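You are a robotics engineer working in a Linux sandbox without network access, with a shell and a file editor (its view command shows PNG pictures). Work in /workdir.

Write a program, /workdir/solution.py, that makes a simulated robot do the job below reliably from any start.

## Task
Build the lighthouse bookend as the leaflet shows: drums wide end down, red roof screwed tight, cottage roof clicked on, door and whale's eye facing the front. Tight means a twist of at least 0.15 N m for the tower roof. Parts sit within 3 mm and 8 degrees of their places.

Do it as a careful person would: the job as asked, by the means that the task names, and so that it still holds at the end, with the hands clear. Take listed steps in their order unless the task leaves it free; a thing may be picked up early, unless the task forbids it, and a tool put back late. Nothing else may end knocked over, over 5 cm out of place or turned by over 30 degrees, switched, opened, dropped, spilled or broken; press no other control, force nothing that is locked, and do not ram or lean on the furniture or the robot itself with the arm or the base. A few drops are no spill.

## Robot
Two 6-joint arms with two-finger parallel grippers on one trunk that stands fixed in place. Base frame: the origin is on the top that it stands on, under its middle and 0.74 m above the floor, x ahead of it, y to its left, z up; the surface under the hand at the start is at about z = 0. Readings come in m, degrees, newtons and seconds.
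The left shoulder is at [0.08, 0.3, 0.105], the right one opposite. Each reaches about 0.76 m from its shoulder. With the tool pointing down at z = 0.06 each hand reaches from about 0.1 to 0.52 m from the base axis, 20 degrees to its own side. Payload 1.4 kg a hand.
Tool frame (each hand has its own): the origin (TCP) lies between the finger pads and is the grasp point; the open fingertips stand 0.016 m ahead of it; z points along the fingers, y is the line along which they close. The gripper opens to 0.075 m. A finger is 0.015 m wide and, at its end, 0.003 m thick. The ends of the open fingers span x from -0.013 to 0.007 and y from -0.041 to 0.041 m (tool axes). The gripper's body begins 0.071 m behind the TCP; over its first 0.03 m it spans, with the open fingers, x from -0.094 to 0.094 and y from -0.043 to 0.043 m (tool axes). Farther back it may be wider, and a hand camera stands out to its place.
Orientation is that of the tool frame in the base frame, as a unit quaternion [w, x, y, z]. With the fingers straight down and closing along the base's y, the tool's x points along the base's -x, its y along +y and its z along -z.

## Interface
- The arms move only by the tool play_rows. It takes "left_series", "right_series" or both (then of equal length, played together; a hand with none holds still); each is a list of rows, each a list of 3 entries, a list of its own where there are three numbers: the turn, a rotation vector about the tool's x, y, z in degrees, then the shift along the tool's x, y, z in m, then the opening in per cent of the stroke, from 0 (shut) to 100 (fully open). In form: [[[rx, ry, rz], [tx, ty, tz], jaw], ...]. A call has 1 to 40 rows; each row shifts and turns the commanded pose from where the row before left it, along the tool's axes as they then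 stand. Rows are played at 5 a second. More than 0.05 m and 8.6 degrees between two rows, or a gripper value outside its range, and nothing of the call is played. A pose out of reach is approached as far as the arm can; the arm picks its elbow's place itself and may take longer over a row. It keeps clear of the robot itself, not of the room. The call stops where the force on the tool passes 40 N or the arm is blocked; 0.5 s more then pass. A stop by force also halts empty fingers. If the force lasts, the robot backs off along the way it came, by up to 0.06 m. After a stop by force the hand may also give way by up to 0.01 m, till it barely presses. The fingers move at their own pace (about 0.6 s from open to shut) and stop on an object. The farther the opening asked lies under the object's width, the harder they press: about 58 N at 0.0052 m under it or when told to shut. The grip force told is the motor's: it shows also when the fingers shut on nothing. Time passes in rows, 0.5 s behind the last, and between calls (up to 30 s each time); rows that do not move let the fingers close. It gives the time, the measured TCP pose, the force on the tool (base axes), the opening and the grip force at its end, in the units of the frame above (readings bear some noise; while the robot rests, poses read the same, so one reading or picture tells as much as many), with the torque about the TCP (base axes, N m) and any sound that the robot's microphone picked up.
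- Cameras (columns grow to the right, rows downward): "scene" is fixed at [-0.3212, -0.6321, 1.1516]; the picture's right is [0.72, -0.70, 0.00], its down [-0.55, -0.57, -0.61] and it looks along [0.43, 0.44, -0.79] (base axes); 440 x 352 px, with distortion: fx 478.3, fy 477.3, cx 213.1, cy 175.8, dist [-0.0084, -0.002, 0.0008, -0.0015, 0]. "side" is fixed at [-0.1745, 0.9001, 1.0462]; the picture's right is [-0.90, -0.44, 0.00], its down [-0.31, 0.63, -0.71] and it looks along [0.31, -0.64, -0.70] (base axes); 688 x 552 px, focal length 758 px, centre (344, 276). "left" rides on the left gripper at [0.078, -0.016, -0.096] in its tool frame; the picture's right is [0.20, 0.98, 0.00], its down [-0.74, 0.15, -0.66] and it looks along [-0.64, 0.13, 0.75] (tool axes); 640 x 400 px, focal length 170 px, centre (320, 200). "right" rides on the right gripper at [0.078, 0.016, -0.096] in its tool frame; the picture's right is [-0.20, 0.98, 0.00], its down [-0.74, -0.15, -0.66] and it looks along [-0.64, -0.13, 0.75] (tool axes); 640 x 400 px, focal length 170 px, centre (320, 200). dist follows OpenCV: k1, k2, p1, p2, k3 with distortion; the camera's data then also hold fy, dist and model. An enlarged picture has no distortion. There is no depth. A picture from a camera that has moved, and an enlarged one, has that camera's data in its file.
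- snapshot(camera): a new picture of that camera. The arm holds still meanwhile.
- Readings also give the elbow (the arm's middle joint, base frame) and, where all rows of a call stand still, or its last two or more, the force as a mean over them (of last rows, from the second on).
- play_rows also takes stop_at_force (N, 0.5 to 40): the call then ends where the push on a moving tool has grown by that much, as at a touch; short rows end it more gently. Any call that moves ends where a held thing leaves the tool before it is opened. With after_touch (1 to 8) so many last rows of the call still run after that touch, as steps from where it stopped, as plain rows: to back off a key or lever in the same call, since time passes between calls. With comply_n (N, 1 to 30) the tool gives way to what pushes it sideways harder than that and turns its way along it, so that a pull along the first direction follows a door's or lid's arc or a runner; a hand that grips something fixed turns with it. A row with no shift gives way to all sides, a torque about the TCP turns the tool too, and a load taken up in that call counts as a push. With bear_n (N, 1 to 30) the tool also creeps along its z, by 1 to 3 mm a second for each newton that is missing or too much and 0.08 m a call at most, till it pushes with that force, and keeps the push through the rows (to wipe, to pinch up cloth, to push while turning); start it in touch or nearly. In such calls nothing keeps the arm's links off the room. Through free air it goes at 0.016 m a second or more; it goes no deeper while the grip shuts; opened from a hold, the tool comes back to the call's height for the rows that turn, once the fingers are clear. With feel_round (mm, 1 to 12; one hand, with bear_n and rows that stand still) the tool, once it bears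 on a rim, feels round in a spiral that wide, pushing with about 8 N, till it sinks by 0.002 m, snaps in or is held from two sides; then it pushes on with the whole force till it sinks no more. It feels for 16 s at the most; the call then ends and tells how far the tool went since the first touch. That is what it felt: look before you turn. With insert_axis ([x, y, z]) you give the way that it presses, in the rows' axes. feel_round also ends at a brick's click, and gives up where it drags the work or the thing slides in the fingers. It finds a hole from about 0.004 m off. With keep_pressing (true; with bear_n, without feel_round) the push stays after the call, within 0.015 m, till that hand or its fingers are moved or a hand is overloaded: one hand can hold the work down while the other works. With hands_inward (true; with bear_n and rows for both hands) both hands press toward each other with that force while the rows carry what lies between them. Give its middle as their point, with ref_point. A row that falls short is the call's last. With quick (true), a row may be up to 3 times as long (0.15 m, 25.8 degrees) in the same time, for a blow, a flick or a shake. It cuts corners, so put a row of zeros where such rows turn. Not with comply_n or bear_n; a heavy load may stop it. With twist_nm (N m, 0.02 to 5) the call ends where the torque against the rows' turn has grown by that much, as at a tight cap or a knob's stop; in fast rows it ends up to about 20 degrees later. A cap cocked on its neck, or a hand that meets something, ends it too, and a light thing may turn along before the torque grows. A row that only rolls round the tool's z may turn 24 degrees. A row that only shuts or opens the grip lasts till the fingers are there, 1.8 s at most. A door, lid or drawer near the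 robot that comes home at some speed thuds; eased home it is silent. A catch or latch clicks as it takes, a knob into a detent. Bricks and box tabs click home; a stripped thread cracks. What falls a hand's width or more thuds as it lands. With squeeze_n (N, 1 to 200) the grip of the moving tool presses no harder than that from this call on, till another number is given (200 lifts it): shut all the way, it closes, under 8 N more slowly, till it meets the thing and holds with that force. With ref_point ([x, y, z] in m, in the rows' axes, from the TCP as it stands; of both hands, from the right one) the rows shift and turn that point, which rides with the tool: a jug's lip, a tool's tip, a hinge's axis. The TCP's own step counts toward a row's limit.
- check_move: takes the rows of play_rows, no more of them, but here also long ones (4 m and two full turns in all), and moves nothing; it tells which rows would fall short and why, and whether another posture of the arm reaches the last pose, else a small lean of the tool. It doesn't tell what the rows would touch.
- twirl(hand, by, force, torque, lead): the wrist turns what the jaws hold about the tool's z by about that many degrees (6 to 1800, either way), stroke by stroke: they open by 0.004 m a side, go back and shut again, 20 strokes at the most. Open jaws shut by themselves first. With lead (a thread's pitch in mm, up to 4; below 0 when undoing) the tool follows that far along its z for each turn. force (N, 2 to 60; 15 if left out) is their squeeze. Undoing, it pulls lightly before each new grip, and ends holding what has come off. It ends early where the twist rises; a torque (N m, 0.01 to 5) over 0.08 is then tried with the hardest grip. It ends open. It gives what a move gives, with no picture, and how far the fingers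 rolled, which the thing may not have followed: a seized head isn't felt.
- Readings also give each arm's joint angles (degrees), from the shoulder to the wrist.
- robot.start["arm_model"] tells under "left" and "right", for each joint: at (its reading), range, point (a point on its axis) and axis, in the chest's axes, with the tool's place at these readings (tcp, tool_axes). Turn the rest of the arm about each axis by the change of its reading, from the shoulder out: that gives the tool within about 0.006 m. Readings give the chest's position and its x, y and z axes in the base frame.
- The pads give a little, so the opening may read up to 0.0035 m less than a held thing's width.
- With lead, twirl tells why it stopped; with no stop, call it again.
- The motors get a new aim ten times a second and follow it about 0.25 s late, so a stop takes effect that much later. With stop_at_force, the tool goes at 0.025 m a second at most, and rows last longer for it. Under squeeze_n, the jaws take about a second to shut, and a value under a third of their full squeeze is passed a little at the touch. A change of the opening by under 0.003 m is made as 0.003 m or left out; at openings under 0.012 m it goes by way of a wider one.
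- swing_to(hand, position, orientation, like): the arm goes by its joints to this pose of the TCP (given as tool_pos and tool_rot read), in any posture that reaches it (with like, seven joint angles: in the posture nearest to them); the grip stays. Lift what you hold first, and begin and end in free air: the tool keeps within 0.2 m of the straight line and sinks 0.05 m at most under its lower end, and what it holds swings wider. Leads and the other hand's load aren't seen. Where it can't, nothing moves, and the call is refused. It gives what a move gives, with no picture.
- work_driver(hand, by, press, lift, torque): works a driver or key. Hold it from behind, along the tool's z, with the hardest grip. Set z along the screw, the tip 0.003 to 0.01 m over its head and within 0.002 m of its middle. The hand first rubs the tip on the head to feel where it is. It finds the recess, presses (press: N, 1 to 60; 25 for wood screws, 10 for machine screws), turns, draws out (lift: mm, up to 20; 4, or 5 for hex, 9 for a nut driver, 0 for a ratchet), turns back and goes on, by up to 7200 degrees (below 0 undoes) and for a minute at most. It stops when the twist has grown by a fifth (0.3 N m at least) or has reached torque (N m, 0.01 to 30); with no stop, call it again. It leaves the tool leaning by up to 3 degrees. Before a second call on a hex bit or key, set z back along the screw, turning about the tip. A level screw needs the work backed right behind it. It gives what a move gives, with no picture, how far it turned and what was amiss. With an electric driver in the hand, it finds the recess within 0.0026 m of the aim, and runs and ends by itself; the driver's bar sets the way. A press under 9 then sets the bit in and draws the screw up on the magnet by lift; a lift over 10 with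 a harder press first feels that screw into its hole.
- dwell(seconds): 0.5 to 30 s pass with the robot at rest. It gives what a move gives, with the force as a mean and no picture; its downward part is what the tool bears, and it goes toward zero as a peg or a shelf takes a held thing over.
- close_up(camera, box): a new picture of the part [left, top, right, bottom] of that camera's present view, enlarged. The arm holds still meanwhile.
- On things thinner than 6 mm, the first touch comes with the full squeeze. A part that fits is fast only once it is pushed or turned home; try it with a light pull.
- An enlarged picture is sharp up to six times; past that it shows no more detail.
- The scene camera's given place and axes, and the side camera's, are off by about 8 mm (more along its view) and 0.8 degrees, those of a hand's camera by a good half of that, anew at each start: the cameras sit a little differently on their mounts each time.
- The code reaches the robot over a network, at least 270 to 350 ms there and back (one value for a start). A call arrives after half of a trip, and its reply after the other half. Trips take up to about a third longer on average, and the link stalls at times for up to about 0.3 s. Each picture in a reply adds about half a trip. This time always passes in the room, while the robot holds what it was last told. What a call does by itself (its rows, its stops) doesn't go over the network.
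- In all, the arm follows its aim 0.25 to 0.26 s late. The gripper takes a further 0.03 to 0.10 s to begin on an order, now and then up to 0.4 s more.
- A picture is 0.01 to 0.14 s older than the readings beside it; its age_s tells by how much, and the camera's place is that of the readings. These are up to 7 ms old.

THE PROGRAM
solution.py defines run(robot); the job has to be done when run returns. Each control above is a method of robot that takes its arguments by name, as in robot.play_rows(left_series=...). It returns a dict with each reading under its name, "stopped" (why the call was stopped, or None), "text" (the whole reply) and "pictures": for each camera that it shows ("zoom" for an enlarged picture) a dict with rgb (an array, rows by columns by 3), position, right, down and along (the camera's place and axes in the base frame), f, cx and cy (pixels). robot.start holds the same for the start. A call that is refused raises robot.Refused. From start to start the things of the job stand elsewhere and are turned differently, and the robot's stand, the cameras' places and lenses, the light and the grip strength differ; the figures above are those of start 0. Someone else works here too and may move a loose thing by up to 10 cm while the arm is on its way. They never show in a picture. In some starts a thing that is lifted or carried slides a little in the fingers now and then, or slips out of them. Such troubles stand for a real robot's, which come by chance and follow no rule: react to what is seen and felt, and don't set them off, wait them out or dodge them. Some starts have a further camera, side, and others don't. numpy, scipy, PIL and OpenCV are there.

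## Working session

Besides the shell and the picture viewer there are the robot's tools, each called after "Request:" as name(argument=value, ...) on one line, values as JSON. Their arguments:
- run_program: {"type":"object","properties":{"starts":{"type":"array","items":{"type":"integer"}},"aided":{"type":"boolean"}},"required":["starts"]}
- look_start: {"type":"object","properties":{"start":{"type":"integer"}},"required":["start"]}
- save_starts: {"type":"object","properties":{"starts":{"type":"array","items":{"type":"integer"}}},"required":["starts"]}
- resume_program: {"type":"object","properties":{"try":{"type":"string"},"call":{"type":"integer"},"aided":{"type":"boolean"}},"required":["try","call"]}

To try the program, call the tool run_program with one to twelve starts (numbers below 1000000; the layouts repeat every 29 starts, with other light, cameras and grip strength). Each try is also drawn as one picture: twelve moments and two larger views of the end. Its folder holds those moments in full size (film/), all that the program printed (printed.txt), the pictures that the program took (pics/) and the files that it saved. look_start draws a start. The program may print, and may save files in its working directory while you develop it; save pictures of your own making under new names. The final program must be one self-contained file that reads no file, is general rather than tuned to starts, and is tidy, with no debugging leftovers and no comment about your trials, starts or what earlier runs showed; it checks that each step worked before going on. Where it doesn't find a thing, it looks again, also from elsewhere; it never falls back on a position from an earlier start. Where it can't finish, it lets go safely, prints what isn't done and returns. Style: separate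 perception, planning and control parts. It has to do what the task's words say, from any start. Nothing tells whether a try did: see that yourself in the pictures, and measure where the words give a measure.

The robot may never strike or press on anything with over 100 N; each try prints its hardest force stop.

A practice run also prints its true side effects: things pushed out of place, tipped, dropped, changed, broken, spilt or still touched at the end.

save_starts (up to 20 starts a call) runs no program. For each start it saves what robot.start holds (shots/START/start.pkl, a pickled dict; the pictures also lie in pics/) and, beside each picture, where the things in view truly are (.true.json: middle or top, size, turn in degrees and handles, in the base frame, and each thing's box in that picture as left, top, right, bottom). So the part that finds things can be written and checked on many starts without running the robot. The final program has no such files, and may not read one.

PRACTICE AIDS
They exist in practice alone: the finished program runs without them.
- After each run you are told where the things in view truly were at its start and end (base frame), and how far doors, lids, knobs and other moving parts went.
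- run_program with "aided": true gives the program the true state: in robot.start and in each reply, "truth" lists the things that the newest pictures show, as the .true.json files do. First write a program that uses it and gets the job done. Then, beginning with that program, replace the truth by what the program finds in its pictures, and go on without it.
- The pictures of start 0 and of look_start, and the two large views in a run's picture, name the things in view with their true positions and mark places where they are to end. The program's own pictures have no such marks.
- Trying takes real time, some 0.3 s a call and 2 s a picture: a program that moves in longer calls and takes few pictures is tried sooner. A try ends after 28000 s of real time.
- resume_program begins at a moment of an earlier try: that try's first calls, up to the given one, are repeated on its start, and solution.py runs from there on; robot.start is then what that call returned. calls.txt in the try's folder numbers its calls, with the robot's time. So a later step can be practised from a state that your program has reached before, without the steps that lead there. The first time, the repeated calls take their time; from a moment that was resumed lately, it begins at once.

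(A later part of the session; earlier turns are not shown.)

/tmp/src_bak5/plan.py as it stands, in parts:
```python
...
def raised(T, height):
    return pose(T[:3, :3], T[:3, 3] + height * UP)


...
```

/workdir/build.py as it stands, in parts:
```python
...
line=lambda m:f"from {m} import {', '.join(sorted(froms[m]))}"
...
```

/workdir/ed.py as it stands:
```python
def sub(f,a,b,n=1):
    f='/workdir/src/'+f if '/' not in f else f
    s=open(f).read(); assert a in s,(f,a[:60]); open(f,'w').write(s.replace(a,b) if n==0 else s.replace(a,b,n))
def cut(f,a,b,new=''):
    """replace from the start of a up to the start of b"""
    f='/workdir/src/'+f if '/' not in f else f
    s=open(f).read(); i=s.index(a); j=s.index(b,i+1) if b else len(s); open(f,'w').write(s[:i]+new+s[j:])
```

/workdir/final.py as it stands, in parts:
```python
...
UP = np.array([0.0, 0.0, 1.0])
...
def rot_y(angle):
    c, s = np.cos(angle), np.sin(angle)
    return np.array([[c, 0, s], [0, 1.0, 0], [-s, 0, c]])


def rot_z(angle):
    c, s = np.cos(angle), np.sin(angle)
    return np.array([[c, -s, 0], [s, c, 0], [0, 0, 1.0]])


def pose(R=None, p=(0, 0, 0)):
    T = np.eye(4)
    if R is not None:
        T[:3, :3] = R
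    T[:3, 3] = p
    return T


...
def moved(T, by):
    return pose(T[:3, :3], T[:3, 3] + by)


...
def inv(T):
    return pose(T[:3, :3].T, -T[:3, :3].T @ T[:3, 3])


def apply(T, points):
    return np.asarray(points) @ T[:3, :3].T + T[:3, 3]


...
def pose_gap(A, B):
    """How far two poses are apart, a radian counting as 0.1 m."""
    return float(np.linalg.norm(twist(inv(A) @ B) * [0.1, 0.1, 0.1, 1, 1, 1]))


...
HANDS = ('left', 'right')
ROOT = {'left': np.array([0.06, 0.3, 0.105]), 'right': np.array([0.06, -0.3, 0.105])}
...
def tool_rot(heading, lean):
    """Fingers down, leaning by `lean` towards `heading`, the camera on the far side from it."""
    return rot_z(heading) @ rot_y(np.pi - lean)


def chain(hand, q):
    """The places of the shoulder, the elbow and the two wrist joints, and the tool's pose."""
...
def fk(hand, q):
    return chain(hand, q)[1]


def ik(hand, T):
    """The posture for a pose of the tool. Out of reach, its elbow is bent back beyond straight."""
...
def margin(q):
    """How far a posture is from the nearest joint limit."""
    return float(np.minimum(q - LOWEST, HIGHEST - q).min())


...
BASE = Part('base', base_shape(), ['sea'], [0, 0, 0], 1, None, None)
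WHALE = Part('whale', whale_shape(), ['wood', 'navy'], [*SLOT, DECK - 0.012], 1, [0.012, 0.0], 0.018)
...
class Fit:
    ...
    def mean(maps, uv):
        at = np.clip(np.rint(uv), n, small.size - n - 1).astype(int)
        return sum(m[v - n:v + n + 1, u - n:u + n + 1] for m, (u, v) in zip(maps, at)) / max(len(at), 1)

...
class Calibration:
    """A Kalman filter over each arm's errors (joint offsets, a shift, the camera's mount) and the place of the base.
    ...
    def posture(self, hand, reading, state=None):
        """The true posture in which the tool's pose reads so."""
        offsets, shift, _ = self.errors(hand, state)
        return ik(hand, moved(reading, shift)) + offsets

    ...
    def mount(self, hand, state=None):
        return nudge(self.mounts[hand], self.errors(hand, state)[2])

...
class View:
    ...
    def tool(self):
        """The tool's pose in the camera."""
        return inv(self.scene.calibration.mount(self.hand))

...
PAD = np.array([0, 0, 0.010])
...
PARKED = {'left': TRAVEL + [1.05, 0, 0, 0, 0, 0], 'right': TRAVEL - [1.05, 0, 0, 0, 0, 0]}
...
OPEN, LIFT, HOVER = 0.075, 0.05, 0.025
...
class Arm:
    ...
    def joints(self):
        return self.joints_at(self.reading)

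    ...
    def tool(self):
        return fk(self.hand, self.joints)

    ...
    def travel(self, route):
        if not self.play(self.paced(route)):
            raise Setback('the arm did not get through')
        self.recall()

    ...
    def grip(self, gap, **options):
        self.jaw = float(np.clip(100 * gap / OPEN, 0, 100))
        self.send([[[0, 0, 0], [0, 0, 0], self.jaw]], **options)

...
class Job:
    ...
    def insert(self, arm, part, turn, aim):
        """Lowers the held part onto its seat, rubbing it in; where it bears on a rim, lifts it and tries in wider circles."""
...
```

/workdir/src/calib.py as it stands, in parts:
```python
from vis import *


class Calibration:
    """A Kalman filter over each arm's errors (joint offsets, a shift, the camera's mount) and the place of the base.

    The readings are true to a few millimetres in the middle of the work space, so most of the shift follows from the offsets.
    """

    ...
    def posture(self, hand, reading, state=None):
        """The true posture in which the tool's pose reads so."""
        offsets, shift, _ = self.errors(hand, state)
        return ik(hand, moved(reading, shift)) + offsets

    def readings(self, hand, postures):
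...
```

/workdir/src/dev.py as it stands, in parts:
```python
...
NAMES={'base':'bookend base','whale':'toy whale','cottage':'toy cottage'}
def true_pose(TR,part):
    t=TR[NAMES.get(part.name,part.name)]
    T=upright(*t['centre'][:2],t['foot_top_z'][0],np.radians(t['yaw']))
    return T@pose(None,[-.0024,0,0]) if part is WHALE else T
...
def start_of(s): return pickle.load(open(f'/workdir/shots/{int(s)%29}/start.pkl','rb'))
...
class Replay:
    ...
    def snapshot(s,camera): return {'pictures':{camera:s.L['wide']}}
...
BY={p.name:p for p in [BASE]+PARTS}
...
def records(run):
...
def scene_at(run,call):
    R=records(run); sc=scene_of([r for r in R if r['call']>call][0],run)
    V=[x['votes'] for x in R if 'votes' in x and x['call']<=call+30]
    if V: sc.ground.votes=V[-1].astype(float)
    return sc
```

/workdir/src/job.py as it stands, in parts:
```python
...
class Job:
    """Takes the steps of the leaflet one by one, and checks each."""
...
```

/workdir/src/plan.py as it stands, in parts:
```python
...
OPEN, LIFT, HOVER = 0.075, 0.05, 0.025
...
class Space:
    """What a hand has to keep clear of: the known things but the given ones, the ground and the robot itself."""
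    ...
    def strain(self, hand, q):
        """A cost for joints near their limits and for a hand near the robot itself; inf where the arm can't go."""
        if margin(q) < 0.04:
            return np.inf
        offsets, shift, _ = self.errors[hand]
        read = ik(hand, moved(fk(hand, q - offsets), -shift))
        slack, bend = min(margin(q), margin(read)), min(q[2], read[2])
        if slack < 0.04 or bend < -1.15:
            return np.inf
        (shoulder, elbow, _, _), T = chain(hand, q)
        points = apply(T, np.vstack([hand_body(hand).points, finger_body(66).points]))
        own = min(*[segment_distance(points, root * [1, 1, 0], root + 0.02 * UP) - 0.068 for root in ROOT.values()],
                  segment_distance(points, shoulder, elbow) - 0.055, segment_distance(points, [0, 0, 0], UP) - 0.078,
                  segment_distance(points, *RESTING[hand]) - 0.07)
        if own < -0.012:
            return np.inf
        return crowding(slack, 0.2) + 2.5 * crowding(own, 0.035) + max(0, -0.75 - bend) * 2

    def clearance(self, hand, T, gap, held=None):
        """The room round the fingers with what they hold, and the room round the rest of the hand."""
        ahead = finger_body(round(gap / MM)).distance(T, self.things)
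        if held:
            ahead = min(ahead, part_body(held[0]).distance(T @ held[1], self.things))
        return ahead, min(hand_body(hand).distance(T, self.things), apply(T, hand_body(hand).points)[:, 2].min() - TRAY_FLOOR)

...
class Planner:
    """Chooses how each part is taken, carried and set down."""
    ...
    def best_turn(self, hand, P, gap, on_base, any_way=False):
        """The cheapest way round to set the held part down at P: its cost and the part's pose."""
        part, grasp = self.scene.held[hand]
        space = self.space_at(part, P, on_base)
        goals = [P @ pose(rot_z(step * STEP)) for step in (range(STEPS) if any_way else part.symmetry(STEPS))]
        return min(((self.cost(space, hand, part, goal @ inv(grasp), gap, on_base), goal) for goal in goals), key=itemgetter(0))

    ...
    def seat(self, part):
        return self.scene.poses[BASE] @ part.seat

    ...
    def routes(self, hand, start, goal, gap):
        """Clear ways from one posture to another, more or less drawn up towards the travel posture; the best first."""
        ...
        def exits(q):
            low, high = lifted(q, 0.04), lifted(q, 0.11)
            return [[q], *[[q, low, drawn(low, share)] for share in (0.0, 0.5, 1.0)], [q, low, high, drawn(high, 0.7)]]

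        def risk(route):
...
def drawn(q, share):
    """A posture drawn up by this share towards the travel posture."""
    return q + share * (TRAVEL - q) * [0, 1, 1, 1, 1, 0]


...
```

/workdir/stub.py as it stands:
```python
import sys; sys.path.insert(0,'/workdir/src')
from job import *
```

View /workdir/runs/038_start35/film.png

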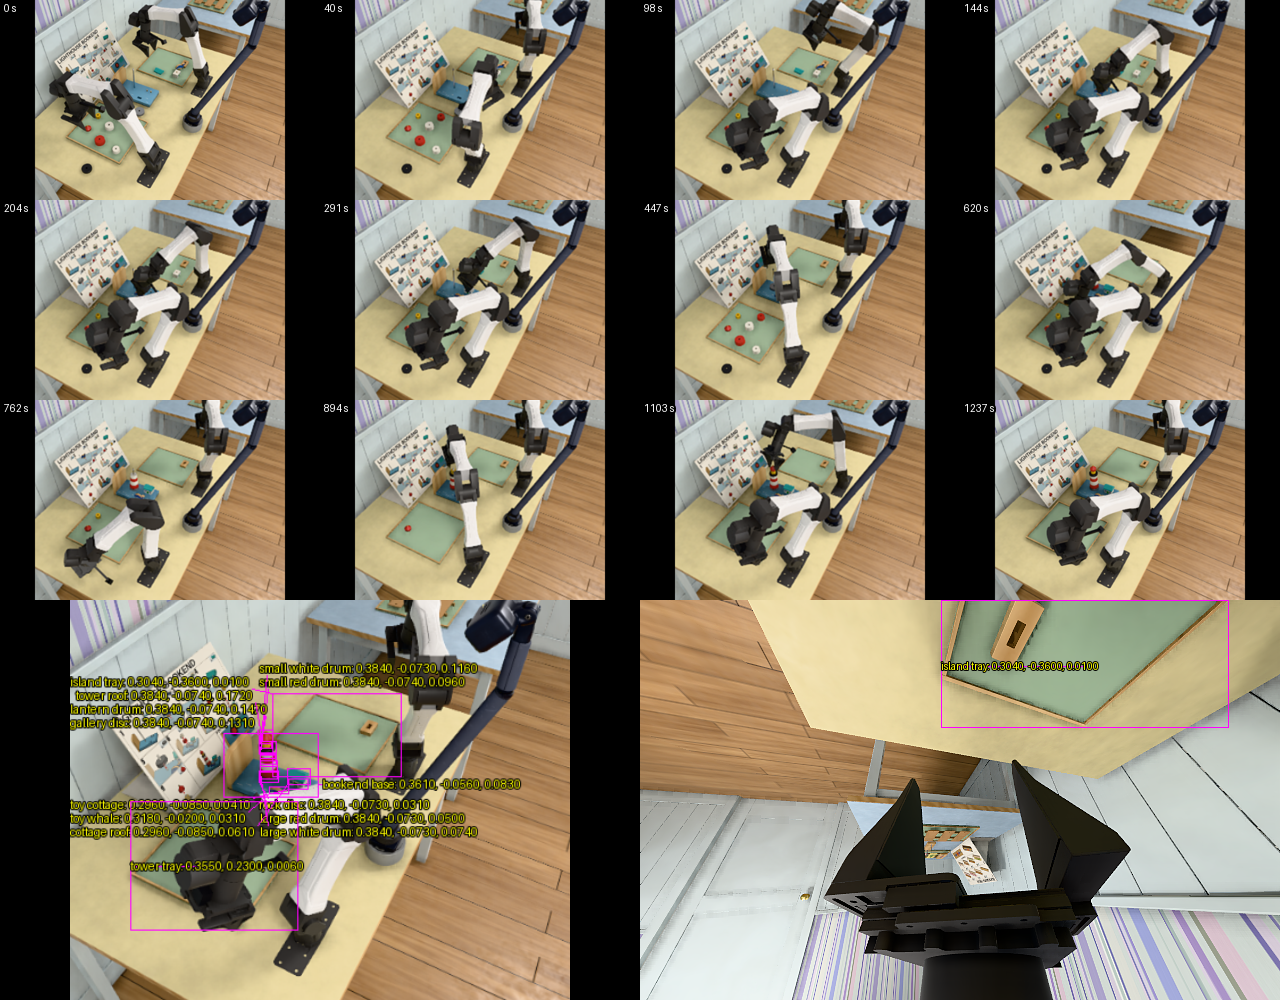

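```bash
cd /workdir && cp solution.py /workdir/tmp/solution_038.py && cp stub.py solution.py && df -h /workdir | tail -1 && du -sh runs
```

```text
/dev/vda        252G  3.9G   78G   5% /
2.1G	runs
```

Request:
run_program(starts=[12,16,20,21,23,24], aided=true)

```text
start 12: the program ran to its end; ended at 1070 s after 773 calls; force stops 0; side effects: none; picture: runs/039_start12/film.png
truly, at the start (base frame, m): bookend base middle [0.358, 0.242, 0.083], turned 98.0 degrees; rock disc middle [0.21, 0.163, 0.007], turned -69.0 degrees; large red drum middle [0.272, 0.601, 0.018], turned -91.0 degrees; large white drum middle [0.252, 0.523, 0.018], turned 146.0 degrees; small red drum middle [0.268, 0.441, 0.016], turned -117.0 degrees; small white drum middle [0.182, 0.602, 0.016], turned -91.0 degrees; gallery disc middle [0.192, 0.437, 0.012], turned 49.0 degrees; lantern drum middle [0.361, 0.472, 0.016], turned -91.0 degrees; toy cottage middle [0.27, -0.001, 0.023], turned 123.0 degrees; toy whale middle [0.232, -0.124, 0.027], turned -99.0 degrees; tower roof middle [0.362, 0.558, 0.022], turned -91.0 degrees; cottage roof middle [0.359, -0.025, 0.017], turned -99.0 degrees; tower tray middle [0.272, 0.516, 0.006], turned -91.0 degrees; island tray middle [0.32, -0.079, 0.01], turned -99.0 degrees
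truly, at the end (base frame, m): bookend base middle [0.358, 0.241, 0.083], turned 98.0 degrees; rock disc middle [0.343, 0.217, 0.031], turned -75.0 degrees; large red drum middle [0.343, 0.217, 0.05], turned -172.0 degrees; large white drum middle [0.343, 0.217, 0.074], turned 50.0 degrees; small red drum middle [0.343, 0.216, 0.096], turned -126.0 degrees; small white drum middle [0.343, 0.217, 0.116], turned 172.0 degrees; gallery disc middle [0.343, 0.217, 0.131], turned 27.0 degrees; lantern drum middle [0.343, 0.217, 0.147], turned 172.0 degrees; toy cottage middle [0.323, 0.303, 0.041], turned 97.0 degrees; toy whale middle [0.389, 0.289, 0.031], turned 98.0 degrees; tower roof middle [0.343, 0.217, 0.172], turned -175.0 degrees; cottage roof middle [0.323, 0.303, 0.061], turned 98.0 degrees; tower tray middle [0.272, 0.516, 0.006], turned -91.0 degrees
The bookend is built.

start 16: the program ran to its end; ended at 1032 s after 737 calls; force stops 0; side effects: none; picture: runs/039_start16/film.png
truly, at the start (base frame, m): bookend base middle [0.352, 0.233, 0.083], turned 8.0 degrees; rock disc middle [0.224, 0.48, 0.013], turned -147.0 degrees; large red drum middle [0.323, 0.55, 0.018], turned 6.0 degrees; large white drum middle [0.328, 0.482, 0.018], turned -100.0 degrees; small red drum middle [0.314, 0.398, 0.016], turned -100.0 degrees; small white drum middle [0.253, 0.581, 0.016], turned -100.0 degrees; gallery disc middle [0.418, 0.704, 0.006], turned -137.0 degrees; lantern drum middle [0.397, 0.409, 0.016], turned 92.0 degrees; toy cottage middle [0.199, -0.013, 0.023], turned -79.0 degrees; toy whale middle [0.221, -0.128, 0.027], turned -79.0 degrees; tower roof middle [0.424, 0.51, 0.022], turned -100.0 degrees; cottage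 roof middle [0.307, 0.007, 0.017], turned -79.0 degrees; tower tray middle [0.328, 0.482, 0.006], turned -100.0 degrees; lighthouse bookend leaflet middle [0.626, 0.171, 0.133], turned -88.0 degrees; island tray middle [0.289, -0.057, 0.01], turned -79.0 degrees
truly, at the end (base frame, m): bookend base middle [0.352, 0.234, 0.083], turned 8.0 degrees; rock disc middle [0.327, 0.249, 0.031], turned -168.0 degrees; large red drum middle [0.327, 0.248, 0.05], turned -57.0 degrees; large white drum middle [0.328, 0.249, 0.074], turned -109.0 degrees; small red drum middle [0.328, 0.249, 0.096], turned -137.0 degrees; small white drum middle [0.327, 0.249, 0.116], turned -166.0 degrees; gallery disc middle [0.327, 0.249, 0.131], turned -158.0 degrees; lantern drum middle [0.328, 0.249, 0.147], turned 55.0 degrees; toy cottage middle [0.413, 0.268, 0.041], turned 8.0 degrees; toy whale middle [0.399, 0.202, 0.031], turned 8.0 degrees; tower roof middle [0.327, 0.249, 0.172], turned -161.0 degrees; cottage roof middle [0.413, 0.268, 0.061], turned -172.0 degrees; tower tray middle [0.328, 0.482, 0.006], turned -100.0 degrees
The bookend is built.

start 20: the program ran to its end; ended at 1087 s after 739 calls; force stops 0; side effects: none; picture: runs/039_start20/film.png
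truly, at the start (base frame, m): bookend base middle [0.363, 0.266, 0.083], turned -91.0 degrees; rock disc middle [0.483, 0.252, 0.007], turned -178.0 degrees; large red drum middle [0.258, 0.651, 0.018], turned -84.0 degrees; large white drum middle [0.267, 0.567, 0.018], turned -84.0 degrees; small red drum middle [0.276, 0.482, 0.016], turned -84.0 degrees; small white drum middle [0.168, 0.642, 0.016], turned -84.0 degrees; gallery disc middle [0.2, 0.214, 0.006], turned 152.0 degrees; lantern drum middle [0.361, 0.534, 0.016], turned -84.0 degrees; toy cottage middle [0.269, 0.077, 0.023], turned 123.0 degrees; toy whale middle [0.257, -0.061, 0.027], turned -94.0 degrees; tower roof middle [0.367, 0.614, 0.022], turned -35.0 degrees; cottage roof middle [0.376, 0.048, 0.017], turned -94.0 degrees; lighthouse bookend leaflet middle [0.624, 0.25, 0.133], turned -90.0 degrees; island tray middle [0.342, -0.01, 0.01], turned -94.0 degrees; tower tray middle [0.267, 0.567, 0.006], turned -84.0 degrees
truly, at the end (base frame, m): bookend base middle [0.363, 0.266, 0.083], turned -91.0 degrees; rock disc middle [0.381, 0.288, 0.031], turned 166.0 degrees; large red drum middle [0.381, 0.288, 0.05], turned -144.0 degrees; large white drum middle [0.381, 0.288, 0.074], turned -144.0 degrees; small red drum middle [0.381, 0.288, 0.096], turned -129.0 degrees; small white drum middle [0.381, 0.288, 0.116], turned -105.0 degrees; gallery disc middle [0.381, 0.288, 0.131], turned 107.0 degrees; lantern drum middle [0.381, 0.288, 0.147], turned -129.0 degrees; toy cottage middle [0.388, 0.2, 0.041], turned -91.0 degrees; toy whale middle [0.324, 0.224, 0.031], turned -90.0 degrees; tower roof middle [0.381, 0.288, 0.172], turned -77.0 degrees; cottage roof middle [0.388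, 0.2, 0.061], turned -90.0 degrees; tower tray middle [0.267, 0.567, 0.006], turned -84.0 degrees
The bookend is built.

start 21: the program ran to its end; ended at 1286 s after 873 calls; force stops 0; side effects: none; picture: runs/039_start21/film.png
truly, at the start (base frame, m): bookend base middle [0.288, -0.049, 0.083], turned 126.0 degrees; rock disc middle [0.279, 0.167, 0.013], turned 2.0 degrees; large red drum middle [0.355, 0.315, 0.018], turned -90.0 degrees; large white drum middle [0.341, 0.241, 0.018], turned -162.0 degrees; small red drum middle [0.355, 0.145, 0.016], turned -90.0 degrees; small white drum middle [0.265, 0.315, 0.016], turned -90.0 degrees; gallery disc middle [0.155, 0.421, 0.006], turned 60.0 degrees; lantern drum middle [0.445, 0.187, 0.016], turned -90.0 degrees; toy cottage middle [0.229, -0.292, 0.023], turned -96.0 degrees; toy whale middle [0.218, -0.409, 0.027], turned -96.0 degrees; tower roof middle [0.437, 0.259, 0.022], turned 144.0 degrees; cottage roof middle [0.339, -0.303, 0.017], turned -96.0 degrees; tower tray middle [0.355, 0.23, 0.006], turned -90.0 degrees; island tray middle [0.303, -0.359, 0.01], turned -96.0 degrees; lighthouse bookend leaflet middle [0.626, -0.059, 0.133], turned -90.0 degrees
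truly, at the end (base frame, m): bookend base middle [0.288, -0.049, 0.083], turned 126.0 degrees; rock disc middle [0.286, -0.078, 0.031], turned -22.0 degrees; large red drum middle [0.286, -0.078, 0.05], turned 158.0 degrees; large white drum middle [0.286, -0.078, 0.074], turned 144.0 degrees; small red drum middle [0.286, -0.077, 0.096], turned -97.0 degrees; small white drum middle [0.286, -0.078, 0.116], turned -180.0 degrees; gallery disc middle [0.286, -0.078, 0.131], turned 34.0 degrees; lantern drum middle [0.286, -0.078, 0.147], turned 167.0 degrees; toy cottage middle [0.228, -0.011, 0.041], turned 126.0 degrees; toy whale middle [0.294, 0.007, 0.031], turned 126.0 degrees; tower roof middle [0.286, -0.078, 0.172], turned 136.0 degrees; cottage roof middle [0.228, -0.011, 0.061], turned -54.0 degrees; island tray middle [0.303, -0.359, 0.01], turned -96.0 degrees; tower tray middle [0.355, 0.23, 0.006], turned -90.0 degrees
Setback: the arm finds no way
Setback: the arm finds no way
The bookend is built.

start 23: the program ran to its end; ended at 1195 s after 803 calls; force stops 0; side effects: none; picture: runs/039_start23/film.png
truly, at the start (base frame, m): bookend base middle [0.318, 0.007, 0.083], turned -4.0 degrees; rock disc middle [0.135, 0.151, 0.007], turned 65.0 degrees; large red drum middle [0.328, 0.435, 0.018], turned -91.0 degrees; large white drum middle [0.314, 0.36, 0.018], turned -125.0 degrees; small red drum middle [0.325, 0.265, 0.016], turned -91.0 degrees; small white drum middle [0.259, 0.431, 0.016], turned 9.0 degrees; gallery disc middle [0.211, 0.368, 0.012], turned 25.0 degrees; lantern drum middle [0.406, 0.303, 0.016], turned -168.0 degrees; toy cottage middle [0.228, -0.2, 0.023], turned 86.0 degrees;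 toy whale middle [0.234, -0.309, 0.027], turned -92.0 degrees; tower roof middle [0.404, 0.397, 0.022], turned -10.0 degrees; cottage roof middle [0.349, -0.196, 0.017], turned -92.0 degrees; tower tray middle [0.326, 0.35, 0.006], turned -91.0 degrees; island tray middle [0.317, -0.255, 0.01], turned -92.0 degrees; lighthouse bookend leaflet middle [0.608, 0.036, 0.133], turned -90.0 degrees
truly, at the end (base frame, m): bookend base middle [0.318, 0.007, 0.083], turned -4.0 degrees; rock disc middle [0.297, 0.027, 0.031], turned 167.0 degrees; large red drum middle [0.297, 0.026, 0.05], turned 171.0 degrees; large white drum middle [0.297, 0.026, 0.074], turned 140.0 degrees; small red drum middle [0.297, 0.026, 0.096], turned -155.0 degrees; small white drum middle [0.297, 0.026, 0.116], turned -100.0 degrees; gallery disc middle [0.297, 0.026, 0.131], turned 11.0 degrees; lantern drum middle [0.297, 0.026, 0.147], turned 143.0 degrees; toy cottage middle [0.385, 0.029, 0.041], turned -4.0 degrees; toy whale middle [0.358, -0.033, 0.031], turned -4.0 degrees; tower roof middle [0.297, 0.027, 0.172], turned -60.0 degrees; cottage roof middle [0.385, 0.029, 0.061], turned -4.0 degrees; tower tray middle [0.326, 0.35, 0.006], turned -91.0 degrees; island tray middle [0.316, -0.255, 0.01], turned -92.0 degrees
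The bookend is built.

start 24: the program ran to its end; ended at 1202 s after 765 calls; force stops 0; side effects: none; picture: runs/039_start24/film.png
truly, at the start (base frame, m): bookend base middle [0.284, -0.066, 0.083], turned 148.0 degrees; rock disc middle [0.242, 0.154, 0.013], turned -34.0 degrees; large red drum middle [0.355, 0.315, 0.018], turned -90.0 degrees; large white drum middle [0.355, 0.23, 0.018], turned -90.0 degrees; small red drum middle [0.337, 0.143, 0.016], turned 95.0 degrees; small white drum middle [0.252, 0.321, 0.016], turned 76.0 degrees; gallery disc middle [0.393, 0.436, 0.006], turned -106.0 degrees; lantern drum middle [0.463, 0.181, 0.016], turned 125.0 degrees; toy cottage middle [0.224, -0.321, 0.023], turned -83.0 degrees; toy whale middle [0.236, -0.384, 0.025], turned -156.0 degrees; tower roof middle [0.445, 0.273, 0.022], turned -90.0 degrees; cottage roof middle [0.333, -0.306, 0.017], turned -83.0 degrees; tower tray middle [0.355, 0.23, 0.006], turned -90.0 degrees; island tray middle [0.311, -0.37, 0.01], turned -83.0 degrees; lighthouse bookend leaflet middle [0.629, -0.086, 0.133], turned -89.0 degrees
truly, at the end (base frame, m): bookend base middle [0.283, -0.067, 0.083], turned 148.0 degrees; rock disc middle [0.293, -0.093, 0.031], turned -6.0 degrees; large red drum middle [0.293, -0.094, 0.05], turned -152.0 degrees; large white drum middle [0.293, -0.094, 0.074], turned -135.0 degrees; small red drum middle [0.293, -0.094, 0.096], turned 78.0 degrees; small white drum middle [0.293, -0.094, 0.116], turned -29.0 degrees; gallery disc middle [0.293, -0.093, 0.131], turned 177.0 degrees; lantern drum middle [0.293, -0.094, 0.147], turned 93.0 degrees; toy cottage middle [0.214, -0.054, 0.041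], turned 149.0 degrees; toy whale middle [0.267, -0.012, 0.031], turned 148.0 degrees; tower roof middle [0.293, -0.094, 0.172], turned -101.0 degrees; cottage roof middle [0.214, -0.054, 0.061], turned -31.0 degrees; island tray middle [0.311, -0.37, 0.01], turned -83.0 degrees; tower tray middle [0.355, 0.23, 0.006], turned -90.0 degrees
The bookend is built.
```

```bash
cd /workdir && ./sm 039 && cat > t_sag.py <<'EOF'
import sys; sys.path.insert(0,'src')
from dev import *
def load(d):
    out=[]
    with open(d+'/sight.pkl','rb') as f:
        while True:
            try: out.append(pickle.load(f))
            except EOFError: return out
if __name__=='__main__':
  for d in sorted(glob.glob('runs/03[79]*')):
    S=[s for s in load(d) if s['part']!='base' and np.linalg.norm(s['T'][:3,3])<0.25 and s['true']]
    E=[]
    for s in S:
        p=BY[s['part']]; t=s['true']; T=true_pose({NAMES.get(p.name,p.name):t},p)
        e=apply(s['cam']@s['T'],p.middle)-apply(T,p.middle); r=T[:2,3]-ROOT[s['hand']][:2]; u=r/np.linalg.norm(r)
        E.append([s['hand']=='left',np.linalg.norm(r),e[:2]@u*1e3,(e[1]*u[0]-e[0]*u[1])*1e3,e[2]*1e3])
    E=np.array(E)[1::2]
    print(d,' '.join('%s%.2f:%.0f'%('RL'[int(e[0])],e[1],e[4]) for e in E[np.lexsort((E[:,1],E[:,0]))]))
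EOF
python t_sag.py
```

```text
== 039_start12 picks 12 aims 60 strokes 12 end  771 1063.8
== 039_start16 picks 12 aims 59 strokes 12 end  735 1026.4
== 039_start20 picks 11 aims 62 strokes 12 end  737 1079.5
== 039_start21 picks 14 aims 78 strokes 12 end  871 1277.8
  78  106.5 SETBACK the arm finds no way
  82  110.4 SETBACK the arm finds no way
== 039_start23 picks 12 aims 82 strokes 11 end  801 1186.8
== 039_start24 picks 13 aims 63 strokes 12 end  763 1192.7
runs/037_start13 R0.20:2 R0.23:1 R0.32:-1 L0.24:1 L0.27:5 L0.27:3 L0.30:-1 L0.30:-1 L0.33:-2 L0.33:-1 L0.35:3 L0.39:-2 L0.39:-1
runs/037_start15 R0.17:1 R0.19:2 R0.28:-2 R0.33:1 R0.38:2 R0.46:4 R0.52:1 L0.22:-1 L0.30:-3 L0.30:1 L0.30:-3 L0.33:-4 L0.39:-5 L0.40:-4
runs/037_start19 R0.16:1 R0.16:2 R0.18:3 R0.25:-3 R0.30:3 L0.16:1 L0.23:-1 L0.25:-1 L0.27:-0 L0.29:-1 L0.31:-0 L0.34:-2 L0.35:-2 L0.46:3
runs/037_start27 R0.29:6 L0.26:2 L0.26:2 L0.27:2 L0.27:2 L0.28:3 L0.28:0 L0.32:2 L0.33:2 L0.34:3 L0.38:1 L0.39:4 L0.39:4 L0.40:3 L0.40:4 L0.42:6 L0.43:3 L0.44:5
runs/037_start4 R0.16:0 R0.18:-2 R0.29:-4 R0.33:-5 L0.16:2 L0.21:-1 L0.28:3 L0.28:2 L0.30:-2 L0.30:-2 L0.33:-2 L0.39:-4 L0.40:-4 L0.49:2
runs/037_start8 R0.28:2 R0.33:2 R0.37:-1 L0.21:0 L0.30:0 L0.32:1 L0.32:1 L0.37:1 L0.39:-0 L0.40:3 L0.40:3 L0.42:2 L0.52:5 L0.52:4 L0.56:3
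runs/039_start12 L0.19:2 L0.20:2 L0.25:1 L0.29:3 L0.33:5 L0.35:-0 L0.37:2 L0.37:4 L0.40:3 L0.44:9 L0.44:3 L0.46:8
runs/039_start16 L0.24:2 L0.27:-0 L0.30:2 L0.32:1 L0.34:3 L0.34:3 L0.35:-1 L0.38:2 L0.42:1 L0.45:8 L0.54:4
runs/039_start20 L0.16:1 L0.28:2 L0.31:1 L0.34:3 L0.36:5 L0.38:2 L0.40:5 L0.40:1 L0.41:5 L0.43:0 L0.44:4
runs/039_start21 R0.17:2 R0.19:3 R0.21:5 R0.28:-4 R0.33:4 L0.15:1 L0.21:1 L0.26:-1 L0.30:-2 L0.33:-3 L0.35:-2 L0.38:-5 L0.40:-4 L0.44:7
runs/039_start23 R0.17:1 R0.19:-1 R0.31:-2 R0.33:-2 L0.17:-1 L0.17:1 L0.24:-1 L0.26:-1 L0.27:-2 L0.30:-1 L0.35:-3 L0.36:-1
runs/039_start24 R0.17:-0 R0.20:2 R0.26:-1 R0.26:-1 R0.29:0 R0.49:2 R0.52:2 L0.19:2 L0.30:0 L0.30:-0 L0.36:-2 L0.39:-3 L0.42:-3
```

```bash
cd /workdir && cat > t_sag2.py <<'EOF'
from t_sag import *
# linearised batch fit: per (run,hand) 9 params + mount(6), global sag params
def feats(hand,q):
    (sh,el,fw,wr),T=chain(hand,q); u=rot_z(q[0])[:,0]; com=apply(T,[-0.04,0,-0.11])
    d=lambda a,b:(a-b)@u
    R=rot_z(q[0])@rot_y(q[1]+q[2]+q[3]); g=-UP
    ty=np.cross(com-wr,g)@R[:,2]
    return [(1,d(el,sh)),(1,d(fw,sh)),(1,d(com,sh)),(2,d(fw,el)),(2,d(com,el)),(3,d(com,fw)),(4,ty)]
NS=7
blocks=[]
for d in sorted(glob.glob('runs/03[79]*')):
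    S=load(d); cal=Calibration(start_of(d.split('start')[1])); R=records(d[5:])[-1]; cal.mounts=R['mounts']; cal.state=R['cal'][0]
    for hand in HANDS:
        rows=[]
        for s in S:
            p=BY[s['part']]
            if s['hand']!=hand or not s['true'] or (p is not BASE and np.linalg.norm(s['T'][:3,3])>0.25): continue
            T=true_pose({NAMES.get(p.name,p.name):s['true']},p)
            if p is BASE: T[2,3]=0
            if rows and pose_gap(rows[-1][4],s['reading'])<0.03: continue
            def res(st,k):
                q=cal.posture(hand,s['reading'],st)
                for (j,f),kk in zip(feats(hand,q),k): q[j]+=kk*f
                W=fk(hand,q)@cal.mount(hand,st)@s['T']
                return np.r_[apply(W,p.middle)-apply(T,p.middle),W[:2,2]*(0.2 if p is BASE else 0.05)]
            r0=res(cal.state,np.zeros(NS))
            if np.abs(r0).max()>0.02: continue
            idx=np.arange(33)[cal.OWN[hand]][:9]
            J=np.array([(res(cal.state+1e-5*np.eye(33)[i],np.zeros(NS))-r0)/1e-5 for i in idx]).T
            K=np.array([(res(cal.state,1e-5*np.eye(NS)[i])-r0)/1e-5 for i in range(NS)]).T
            rows.append((r0,J,K,p is BASE,s['reading']))
        blocks.append((d,hand,rows,cal.state[cal.OWN[hand]][:9]))
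pickle.dump(blocks,open('/tmp/blocks.pkl','wb'))
EOF
python t_sag2.py && cat > t_sag3.py <<'EOF'
import pickle,numpy as np
np.set_printoptions(precision=4,suppress=True,linewidth=200)
B=pickle.load(open('/tmp/blocks.pkl','rb')); sig=np.array([0.02,0.02,0.025,0.05,0.035,0.04]+[0.0035]*3)
def solve(use,extra=False):
    A=[];b=[]
    for d,h,rows,st in B:
        r=np.concatenate([x[0] for x in rows])/0.0015; J=np.vstack([x[1] for x in rows])/0.0015; K=np.vstack([x[2][:,use] for x in rows])/0.0015
        J=np.vstack([J,np.diag(1/sig)]); r=np.r_[r,st/sig]; K=np.vstack([K,np.zeros((9,len(use)))])
        if extra: E=np.zeros((len(r),1)); E[-1,0]=-1/sig[-1]; K=np.hstack([K,E])
        P=np.eye(len(r))-J@np.linalg.pinv(J); A.append(P@K); b.append(P@r)
    A=np.vstack(A); b=np.concatenate(b); k=-np.linalg.lstsq(A,b,rcond=None)[0]; chi=np.sum((A@k+b)**2)
    # prediction of the parts from base only
    E=[]
    for d,h,rows,st in B:
        kk=k[:len(use)]; bs=[x for x in rows if x[3]]
        s0=st.copy(); s0[-1]-=k[-1] if extra else 0
        r=np.r_[np.concatenate([x[0]+x[2][:,use]@kk for x in bs])/0.002,s0/sig]; J=np.vstack([np.vstack([x[1] for x in bs])/0.002,np.diag(1/sig)])
        z=-np.linalg.lstsq(J,r,rcond=None)[0]
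        E+=[(x[0]+x[1]@z+x[2][:,use]@kk)[:3] for x in rows if not x[3]]
    E=np.array(E)*1e3; print(use,k,'chi %.0f'%chi,'rms',np.sqrt((E**2).mean(0)).round(2),'max',np.abs(E).max(0).round(1))
for use in ([],[1],[2],[2,4],[1,3],[2,4,5],[2,4,5,6],[0,2,4,5],list(range(7))):
    solve(use); solve(use,True)
EOF
python t_sag3.py
```

```text
[] [] chi 2347 rms [2.6  2.44 2.77] max [ 9.   6.8 10.3]
[] [0.0001] chi 2346 rms [2.6  2.43 2.77] max [ 9.   6.8 10.3]
[1] [0.0372] chi 1914 rms [2.24 1.72 2.15] max [7.9 5.3 7.2]
[1] [0.0383 0.0028] chi 1900 rms [2.23 1.68 2.15] max [7.8 5.2 7.2]
[2] [0.0376] chi 1924 rms [2.28 1.75 2.17] max [8.2 5.1 7.5]
[2] [0.0392 0.0032] chi 1906 rms [2.26 1.7  2.17] max [8.1 5.  7.5]
[2, 4] [ 0.0379 -0.0032] chi 1924 rms [2.18 1.75 2.17] max [8.  5.1 7.5]
[2, 4] [0.0387 0.0058 0.0035] chi 1905 rms [2.45 1.72 2.17] max [8.4 5.1 7.5]
[1, 3] [ 0.0381 -0.0087] chi 1913 rms [2.03 1.7  2.15] max [7.5 5.2 7.2]
[1, 3] [0.038  0.0035 0.0029] chi 1900 rms [2.33 1.69 2.15] max [7.9 5.2 7.2]
[2, 4, 5] [ 0.0408 -0.0245  0.0929] chi 1873 rms [1.87 1.67 2.14] max [7.4 5.  7.2]
[2, 4, 5] [ 0.041  -0.0166  0.0845  0.0023] chi 1865 rms [1.99 1.65 2.15] max [7.7 5.  7.3]
[2, 4, 5, 6] [ 0.041  -0.0237  0.0922  0.1541] chi 1832 rms [1.88 1.6  2.14] max [7.8 5.  7.3]
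[2, 4, 5, 6] [ 0.0413 -0.0155  0.0834  0.1557  0.0024] chi 1824 rms [2.03 1.58 2.14] max [8.2 5.  7.3]
[0, 2, 4, 5] [ 0.0577 -0.0131  0.0066  0.0865] chi 1831 rms [2.4  1.57 2.12] max [8.2 5.1 7. ]
[0, 2, 4, 5] [ 0.0598 -0.0151  0.0063  0.0877 -0.0004] chi 1831 rms [2.38 1.57 2.12] max [8.2 5.1 6.9]
[0, 1, 2, 3, 4, 5, 6] [ 0.0582 -0.0192  0.0053  0.0381 -0.0244  0.1084  0.1529] chi 1788 rms [2.61 1.55 2.11] max [8.8 5.1 7. ]
[0, 1, 2, 3, 4, 5, 6] [ 0.0585 -0.0195  0.0053  0.0382 -0.0244  0.1084  0.1529 -0.    ] chi 1788 rms [2.61 1.55 2.11] max [8.8 5.1 7. ]
```

```bash
cd /workdir && grep -c PICK runs/*/log.txt | awk -F: '$2>=6' | wc -l; grep -H -E "left the tool|LOST" runs/*/log.txt | cut -c1-170; echo; W=170 ./lg 037_start8 150 260 | grep -B8 -A8 "left the tool" | cut -c1-150; W=150 ./lg 031_start5 335 352
```

```text
34
runs/031_start5/log.txt: 348  509.4    stop stopped in row 7 (left hand): the held thing left the tool; the commanded pose is now the measured one []
runs/031_start5/log.txt: 348  509.4 LOST large red drum 0.00 true [0.438, 0.271, 0.018] -32.0
runs/037_start27/log.txt: 324  442.0    stop stopped in row 6 (left hand): the held thing left the tool; the commanded pose is now the measured one []
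runs/037_start27/log.txt: 325  443.8 LOST rock disc 0.00 true [0.207, 0.521, 0.013] -106.0
runs/037_start27/log.txt: 349  472.0    stop stopped in row 7 (left hand): the held thing left the tool; the commanded pose is now the measured one []
runs/037_start27/log.txt: 350  473.4 LOST rock disc 0.00 true [0.205, 0.52, 0.013] -104.0
runs/037_start27/log.txt: 417  565.3    stop stopped in row 6 (left hand): the held thing left the tool; the commanded pose is now the measured one []
runs/037_start27/log.txt: 418  566.9 LOST large red drum 0.00 true [0.314, 0.595, 0.018] -87.0
runs/037_start8/log.txt: 215  305.1    stop stopped in row 6 (right hand): the held thing left the tool; the commanded pose is now the measured one []
runs/037_start8/log.txt: 215  305.1 LOST cottage 0.00 true [0.217, -0.064, 0.023] -132.0

 192 270.5 SEAT whale 0.96 0.61 [-0.1 -0.3 0.3 deg | 0.7 -0.1 1.0 mm] true [0.195, 0.197, 0.031] -164.0
 192 270.5 PICK cottage right 30 12 1.17
 202 286.3 look cottage 0.80 False [-0.9 1.8 0.7 deg | -9.4 -2.5 2.8 mm] true [0.23, -0.019, 0.023] -92.0
 206 289.8 look cottage 0.82 False [-0.4 1.4 -0.5 deg | 0.4 -1.2 1.1 mm] true [0.23, -0.019, 0.023] -92.0
 209 296.0 at part 1.10 [-0.1 -0.2 -0.2 deg | -0.5 1.0 0.2 mm] [-0.4 -0.7 1.2]
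 210 297.9 gripped 31.70 26.40 [-0.3 0.0 -0.4 deg | 1.0 0.7 0.5 mm]
 213 300.1 near cottage 0.93 0.92 [-0.6 1.1 -0.6 deg | -0.8 -0.7 0.5 mm]
 213 300.1 PUT 1.65
 215 305.1 stop stopped in row 6 (right hand): the held thing left the tool; the commanded pose is now the measured one []
 215 305.1 SETBACK the arm did not get through
 215 305.1 LOST cottage 0.00 true [0.217, -0.064, 0.023] -132.0
 216 306.6 HUNT cottage [ 0.2 -0.11 0. ]
 220 310.0 survey right True 0.95 [ 0.27 0.45 -0.05 4.43 0.28 5.27] [14.6 -6.47 -4.2 ]
 226 325.7 survey left True None [ 0.02 -0.25 -0.34 0.71 0.28 -3.55] [ 0.61 0.88 -1.63]
 227 325.7 PICK cottage left 5 6 0.82
 235 335.4 look cottage 1.00 True [0.8 -0.6 0.3 deg | -1.4 0.3 0.2 mm] true [0.217, -0.064, 0.023] -132.0
 239 338.3 look cottage 0.99 True [0.7 -0.4 0.1 deg | 0.0 0.3 -0.2 mm] true [0.217, -0.064, 0.023] -132.0
 335 490.4 look large red drum 0.88 True [0.4 1.0 -0.0 deg | 0.4 0.0 1.0 mm] true [0.338, 0.345, 0.018] -86.0
 339 493.7 look large red drum 0.82 True [0.4 0.8 -0.0 deg | -0.3 -0.2 0.7 mm] true [0.338, 0.345, 0.018] -86.0
 342 499.6 at part 0.74 [0.0 -0.0 0.2 deg | -0.2 -0.7 0.0 mm] [ 0.2 -0.1 1.5]
 343 501.4 gripped 47.20 29.40 [-0.1 -0.2 0.3 deg | 0.3 -0.2 0.6 mm]
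 346 503.8 near large red drum 0.81 1.00 [0.5 0.4 0.0 deg | 0.1 -0.2 0.2 mm]
 346 503.8 PUT 0.04
 348 509.4 stop stopped in row 7 (left hand): the held thing left the tool; the commanded pose is now the measured one []
 348 509.4 SETBACK the arm did not get through
 348 509.4 LOST large red drum 0.00 true [0.438, 0.271, 0.018] -32.0
 349 510.9 HUNT large red drum [0.35 0.18 0. ]
```

```bash
cd /workdir && sed -i 's/^for use in .*/for use in ([0],[0,5],[0,5,6]):/; s/; solve(use,True)//' t_sag3.py && python t_sag3.py; W=150 ./lg 039_start21 55 100
```

```text
[0] [0.0424] chi 1892 rms [2.08 1.63 2.13] max [7.5 4.9 7.1]
[0, 5] [0.0443 0.0875] chi 1833 rms [2.25 1.57 2.12] max [8. 5. 7.]
[0, 5, 6] [0.0447 0.0877 0.1548] chi 1792 rms [2.27 1.51 2.12] max [8.5 5.  7. ]
 56 70.8 survey right True None [ 0.01 0.41 -0.26 -0.95 -0.38 1.2 ] [-5.41 0.03 3.09]
 59 76.5 survey right True None [ 0.01 0.41 -0.26 -0.95 -0.38 1.2 ] [-5.41 0.03 3.09]
 60 79.5 found [0.45 0.54 0.68 0.68 0.61 0.48 0.64 0.54 0.56 0.54 0.7 ] 0
 60 79.5 PICK whale right 10 0 2.12
 64 86.0 look whale 0.91 True [-1.3 -0.9 0.5 deg | -31.9 -9.7 6.9 mm] true [0.218, -0.409, 0.027] -96.0
 68 89.4 look whale 0.85 True [-1.2 -0.5 0.1 deg | 0.4 -0.1 -0.0 mm] true [0.218, -0.409, 0.027] -96.0
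 70 93.1 at part 1.24 [-0.1 0.2 -0.0 deg | -0.2 0.7 -1.0 mm] [-0.3 -0.9 0.4]
 71 95.0 gripped 11.40 26.10 [-0.2 0.1 -0.0 deg | 0.5 0.3 0.4 mm]
 74 97.2 near whale 0.91 0.87 [0.2 -1.2 0.0 deg | 0.4 0.5 0.1 mm]
 74 97.2 PUT 1.94
 78 106.5 SETBACK the arm finds no way
 78 106.5 PUT 4.94
 82 110.4 SETBACK the arm finds no way
 86 119.2 near whale 0.92 0.96 [-0.2 0.3 -0.1 deg | -0.2 0.2 0.2 mm]
 92 128.4 set down [-0.1 -0.1 -0.0 deg | 0.2 1.3 5.0 mm]
 96 131.8 look whale 0.87 True [-1.9 -0.1 0.2 deg | -0.2 -0.9 -0.3 mm] true [0.255, -0.57, 0.019] -60.0
 96 131.8 PICK whale right 10 0 3.42
 100 139.6 look whale 0.94 True [-1.3 -0.2 0.2 deg | 0.2 0.6 -0.5 mm] true [0.255, -0.57, 0.019] -60.0
```

```bash
cd /workdir && python - <<'EOF'
from ed import *
sub('calib.py','''from vis import *

''','''from vis import *


def sag(q):
    """How far the joints give under the arm's weight without showing it."""
    return np.array([0, 0.011 * np.sin(q[1]), 0, 0, 0, 0])

''')
sub('calib.py','''        return ik(hand, moved(reading, shift)) + offsets
''','''        q = ik(hand, moved(reading, shift)) + offsets
        return q + sag(q)
''')
sub('calib.py','moved(fk(hand, q - offsets), -shift)','moved(fk(hand, q - sag(q) - offsets), -shift)')
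sub('plan.py','moved(fk(hand, q - offsets), -shift)','moved(fk(hand, q - sag(q) - offsets), -shift)')
EOF
sed -n 74,84p runs/039_start21/calls.txt | cut -c1-100; W=150 ./lg 039_start21 100 135 | grep -E "PICK|PUT|set down"
cat > /tmp/t1.py <<'EOF'
import sys; sys.path.insert(0,'/workdir/src')
from dev import *
R=records('039_start21'); r=[x for x in R if x['call']>78][0]
sc=scene_at('039_start21',78); pl=Planner(sc); hand='right'
q=sc.calibration.posture(hand,r['reading']); seat=pl.seat(WHALE)
cost,goal=pl.best_turn(hand,seat,0.0114+0.019,True); T=raised(goal@inv(sc.held[hand][1]),0.012+HOVER); g=ik(hand,T)
print(cost,np.degrees(q),np.degrees(g)); sp=Space(sc)
for h in (-0.037,-0.02,0,0.02,0.04,0.06,0.08,0.11): print(h,np.array(sp.clearance(hand,raised(T,h),0.0114,sc.held[hand]))*1e3,margin(ik(hand,raised(T,h))))
print(len(list(pl.routes(hand,q,g,0.0114))))
EOF
python /tmp/t1.py
```

```text
74 97.9 s close_up
75 98.9 s check_move
76 106.5 s play_rows
77 106.8 s snapshot
78 107.2 s close_up
79 108.4 s check_move
80 110.4 s play_rows
81 110.7 s snapshot
82 111.1 s close_up
83 112.6 s check_move
84 119.2 s play_rows
 126 173.4 set down [-0.3 -0.1 0.3 deg | -0.4 -1.2 4.4 mm]
 131 176.8 PICK whale left 40 12 2.15
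1.9374799750428022 [ 54.54 -14.91   6.41  81.1    1.48 -70.69] [ 54.58  25.81  -8.76  70.09   8.2  -71.03]
-0.037 [-5.19 17.67] 0.45174231243598295
-0.02 [ 5.   17.67] 0.38866372599357546
0 [25.   17.67] 0.31255496521133486
0.02 [33.95 18.58] 0.23392214631155417
0.04 [36.97 33.26] 0.15198508882991657
0.06 [39.79 39.19] 0.06547917666735192
0.08 [40. 40.] -0.027780445631017336
0.11 [40. 40.] -0.1912249510002817
0
```

```bash
cd /workdir && python - <<'EOF'
from ed import *
sub('plan.py','''            return [[q], *[[q, low, drawn(low, share)] for share in (0.0, 0.5, 1.0)], [q, low, high, drawn(high, 0.7)]]
''','''            detours = [high + change for change in ([0.3, 0, 0, 0, 0, 0], [-0.3, 0, 0, 0, 0, 0], [0, -0.12, -0.2, 0, 0, 0])]
            return [[q], *[[q, low, drawn(low, share)] for share in (0.0, 0.5, 1.0)], [q, low, high, drawn(high, 0.7)],
                    *[[q, low, high, aside, drawn(aside, 1.0)] for aside in detours]]
''')
EOF
cat >> /tmp/t1.py <<'EOF'
t=time.time(); r=next(pl.routes(hand,q,g,0.0114)); print(np.degrees(r),time.time()-t)
for a,b in zip([q]+r,r): print([ '%.0f'%(1e3*min(sp.clearance(hand,fk(hand,a+s*(b-a)),0.0114,sc.held[hand]))) for s in np.linspace(0,1,8)])
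EOF
python /tmp/t1.py | tail -14
```

```text
0.06 [39.79 39.19] 0.06547917666735192
0.08 [40. 40.] -0.027780445631017336
0.11 [40. 40.] -0.1912249510002817
18
[[ 54.58 -25.    10.    84.     0.   -71.03]
 [ 54.58  19.48 -32.4   81.73   8.2  -71.03]
 [ 54.58  26.36 -20.94  81.73   8.2  -71.03]
 [ 54.58  26.04 -18.18  79.29   8.2  -71.03]
 [ 54.58  25.81  -8.76  70.09   8.2  -71.03]] 2.801445960998535
['39', '40', '40', '40', '40', '40', '40', '40']
['40', '40', '40', '40', '40', '40', '40', '40']
['40', '40', '40', '40', '40', '40', '40', '38']
['38', '37', '37', '37', '37', '36', '35', '33']
['33', '28', '22', '18', '18', '18', '18', '18']
```

```bash
cd /workdir && cat > solution.py <<'EOF'
import sys; sys.path.insert(0,'/workdir/src')
from job import *
def run(robot):
    job=Job(robot); A,B=job.arms['left'],job.arms['right']
    for arm in (A,B):
        heading = arm.joints[0]
        arm.line(pose(tool_rot(heading, 0.5), arm.tool[:3, 3] + rot_z(heading) @ [-0.03, 0, 0.12]), 0.02)
        arm.travel([PARKED[arm.hand]])
    M=np.array([0.33,0,0.3])
    for name,RA,RB in (('opposite',tool_rot(-np.pi/2,np.pi/2)@rot_z(np.pi-0.78),tool_rot(np.pi/2,np.pi/2)@rot_z(np.pi-0.78)),):
        TA=pose(RA,M-RA@PAD); TB=pose(RB,M-RB@PAD)
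        print(name,np.degrees(ik('left',TA)).round(),np.degrees(ik('right',TB)).round())
        back=pose(None,[0,0,-0.08])
        A.jaw=64.; A.travel([ik('left',TA)]); B.jaw=88.; B.travel([ik('right',TB@back)])
        for ga,gb in ((64,88),(64,64),(35,60),(35,35),(66,16)):
            A.grip(ga*OPEN/100); B.grip(gb*OPEN/100)
            for roll in (0,30,60,90):
                Ts=[TB@pose(rot_z(np.radians(roll)),[0,0,d]) for d in np.arange(-0.08,0.041,0.005)]
                rows,_=B.rows([ik('right',T) for T in Ts]); t=robot.check_move(right_series=rows)['text']
                print(ga,gb,roll,t[:110] if 'fall short' in t else 'ok')
        robot.snapshot(camera='right'); robot.snapshot(camera='scene')
EOF
```

```text
(no output)
```

Request:
run_program(starts=[0], aided=true)

```text
start 0: the program crashed; ended at 18 s after 5 calls; force stops 0; side effects: none; picture: runs/040_start0/film.png
truly, at the start (base frame, m): bookend base middle [0.381, -0.058, 0.083], turned 99.0 degrees; rock disc middle [0.166, 0.26, 0.007], turned 73.0 degrees; large red drum middle [0.355, 0.315, 0.018], turned -90.0 degrees; large white drum middle [0.355, 0.23, 0.018], turned -90.0 degrees; small red drum middle [0.336, 0.129, 0.016], turned 65.0 degrees; small white drum middle [0.265, 0.315, 0.016], turned -90.0 degrees; gallery disc middle [0.371, 0.453, 0.006], turned 93.0 degrees; lantern drum middle [0.445, 0.187, 0.016], turned -90.0 degrees; toy cottage middle [0.258, -0.284, 0.023], turned -101.0 degrees; toy whale middle [0.234, -0.399, 0.027], turned -101.0 degrees; tower roof middle [0.445, 0.273, 0.022], turned -90.0 degrees; cottage roof middle [0.365, -0.306, 0.017], turned -101.0 degrees; tower tray middle [0.355, 0.23, 0.006], turned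 -90.0 degrees; island tray middle [0.324, -0.359, 0.01], turned -101.0 degrees; lighthouse bookend leaflet middle [0.625, -0.048, 0.133], turned -91.0 degrees
truly, at the end (base frame, m): bookend base middle [0.381, -0.058, 0.083], turned 99.0 degrees; rock disc middle [0.166, 0.26, 0.007], turned 73.0 degrees; large red drum middle [0.355, 0.315, 0.018], turned -90.0 degrees; large white drum middle [0.355, 0.23, 0.018], turned -90.0 degrees; small red drum middle [0.336, 0.129, 0.016], turned 65.0 degrees; small white drum middle [0.265, 0.315, 0.016], turned -90.0 degrees; gallery disc middle [0.371, 0.453, 0.006], turned 93.0 degrees; lantern drum middle [0.445, 0.187, 0.016], turned -90.0 degrees; toy cottage middle [0.258, -0.284, 0.023], turned -101.0 degrees; toy whale middle [0.234, -0.399, 0.027], turned -101.0 degrees; tower roof middle [0.445, 0.273, 0.022], turned -90.0 degrees; cottage roof middle [0.365, -0.306, 0.017], turned -101.0 degrees; island tray middle [0.324, -0.359, 0.01], turned -101.0 degrees; lighthouse bookend leaflet middle [0.625, -0.048, 0.133], turned -91.0 degrees; tower tray middle [0.355, 0.23, 0.006], turned -90.0 degrees
opposite [-27. -13.  48. -36. -63. 135.] [ 22.  -0.  37. -37.  68. 135.]
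Traceback (most recent call last):
  File "solution.py", line 14, in run
    A.jaw=64.; A.travel([ik('left',TA)]); B.jaw=88.; B.travel([ik('right',TB@back)])
               ~~~~~~~~^^^^^^^^^^^^^^^^^
  File "/workdir/src/arm.py", line 107, in travel
    raise Setback('the arm did not get through')
arm.Setback: the arm did not get through
```

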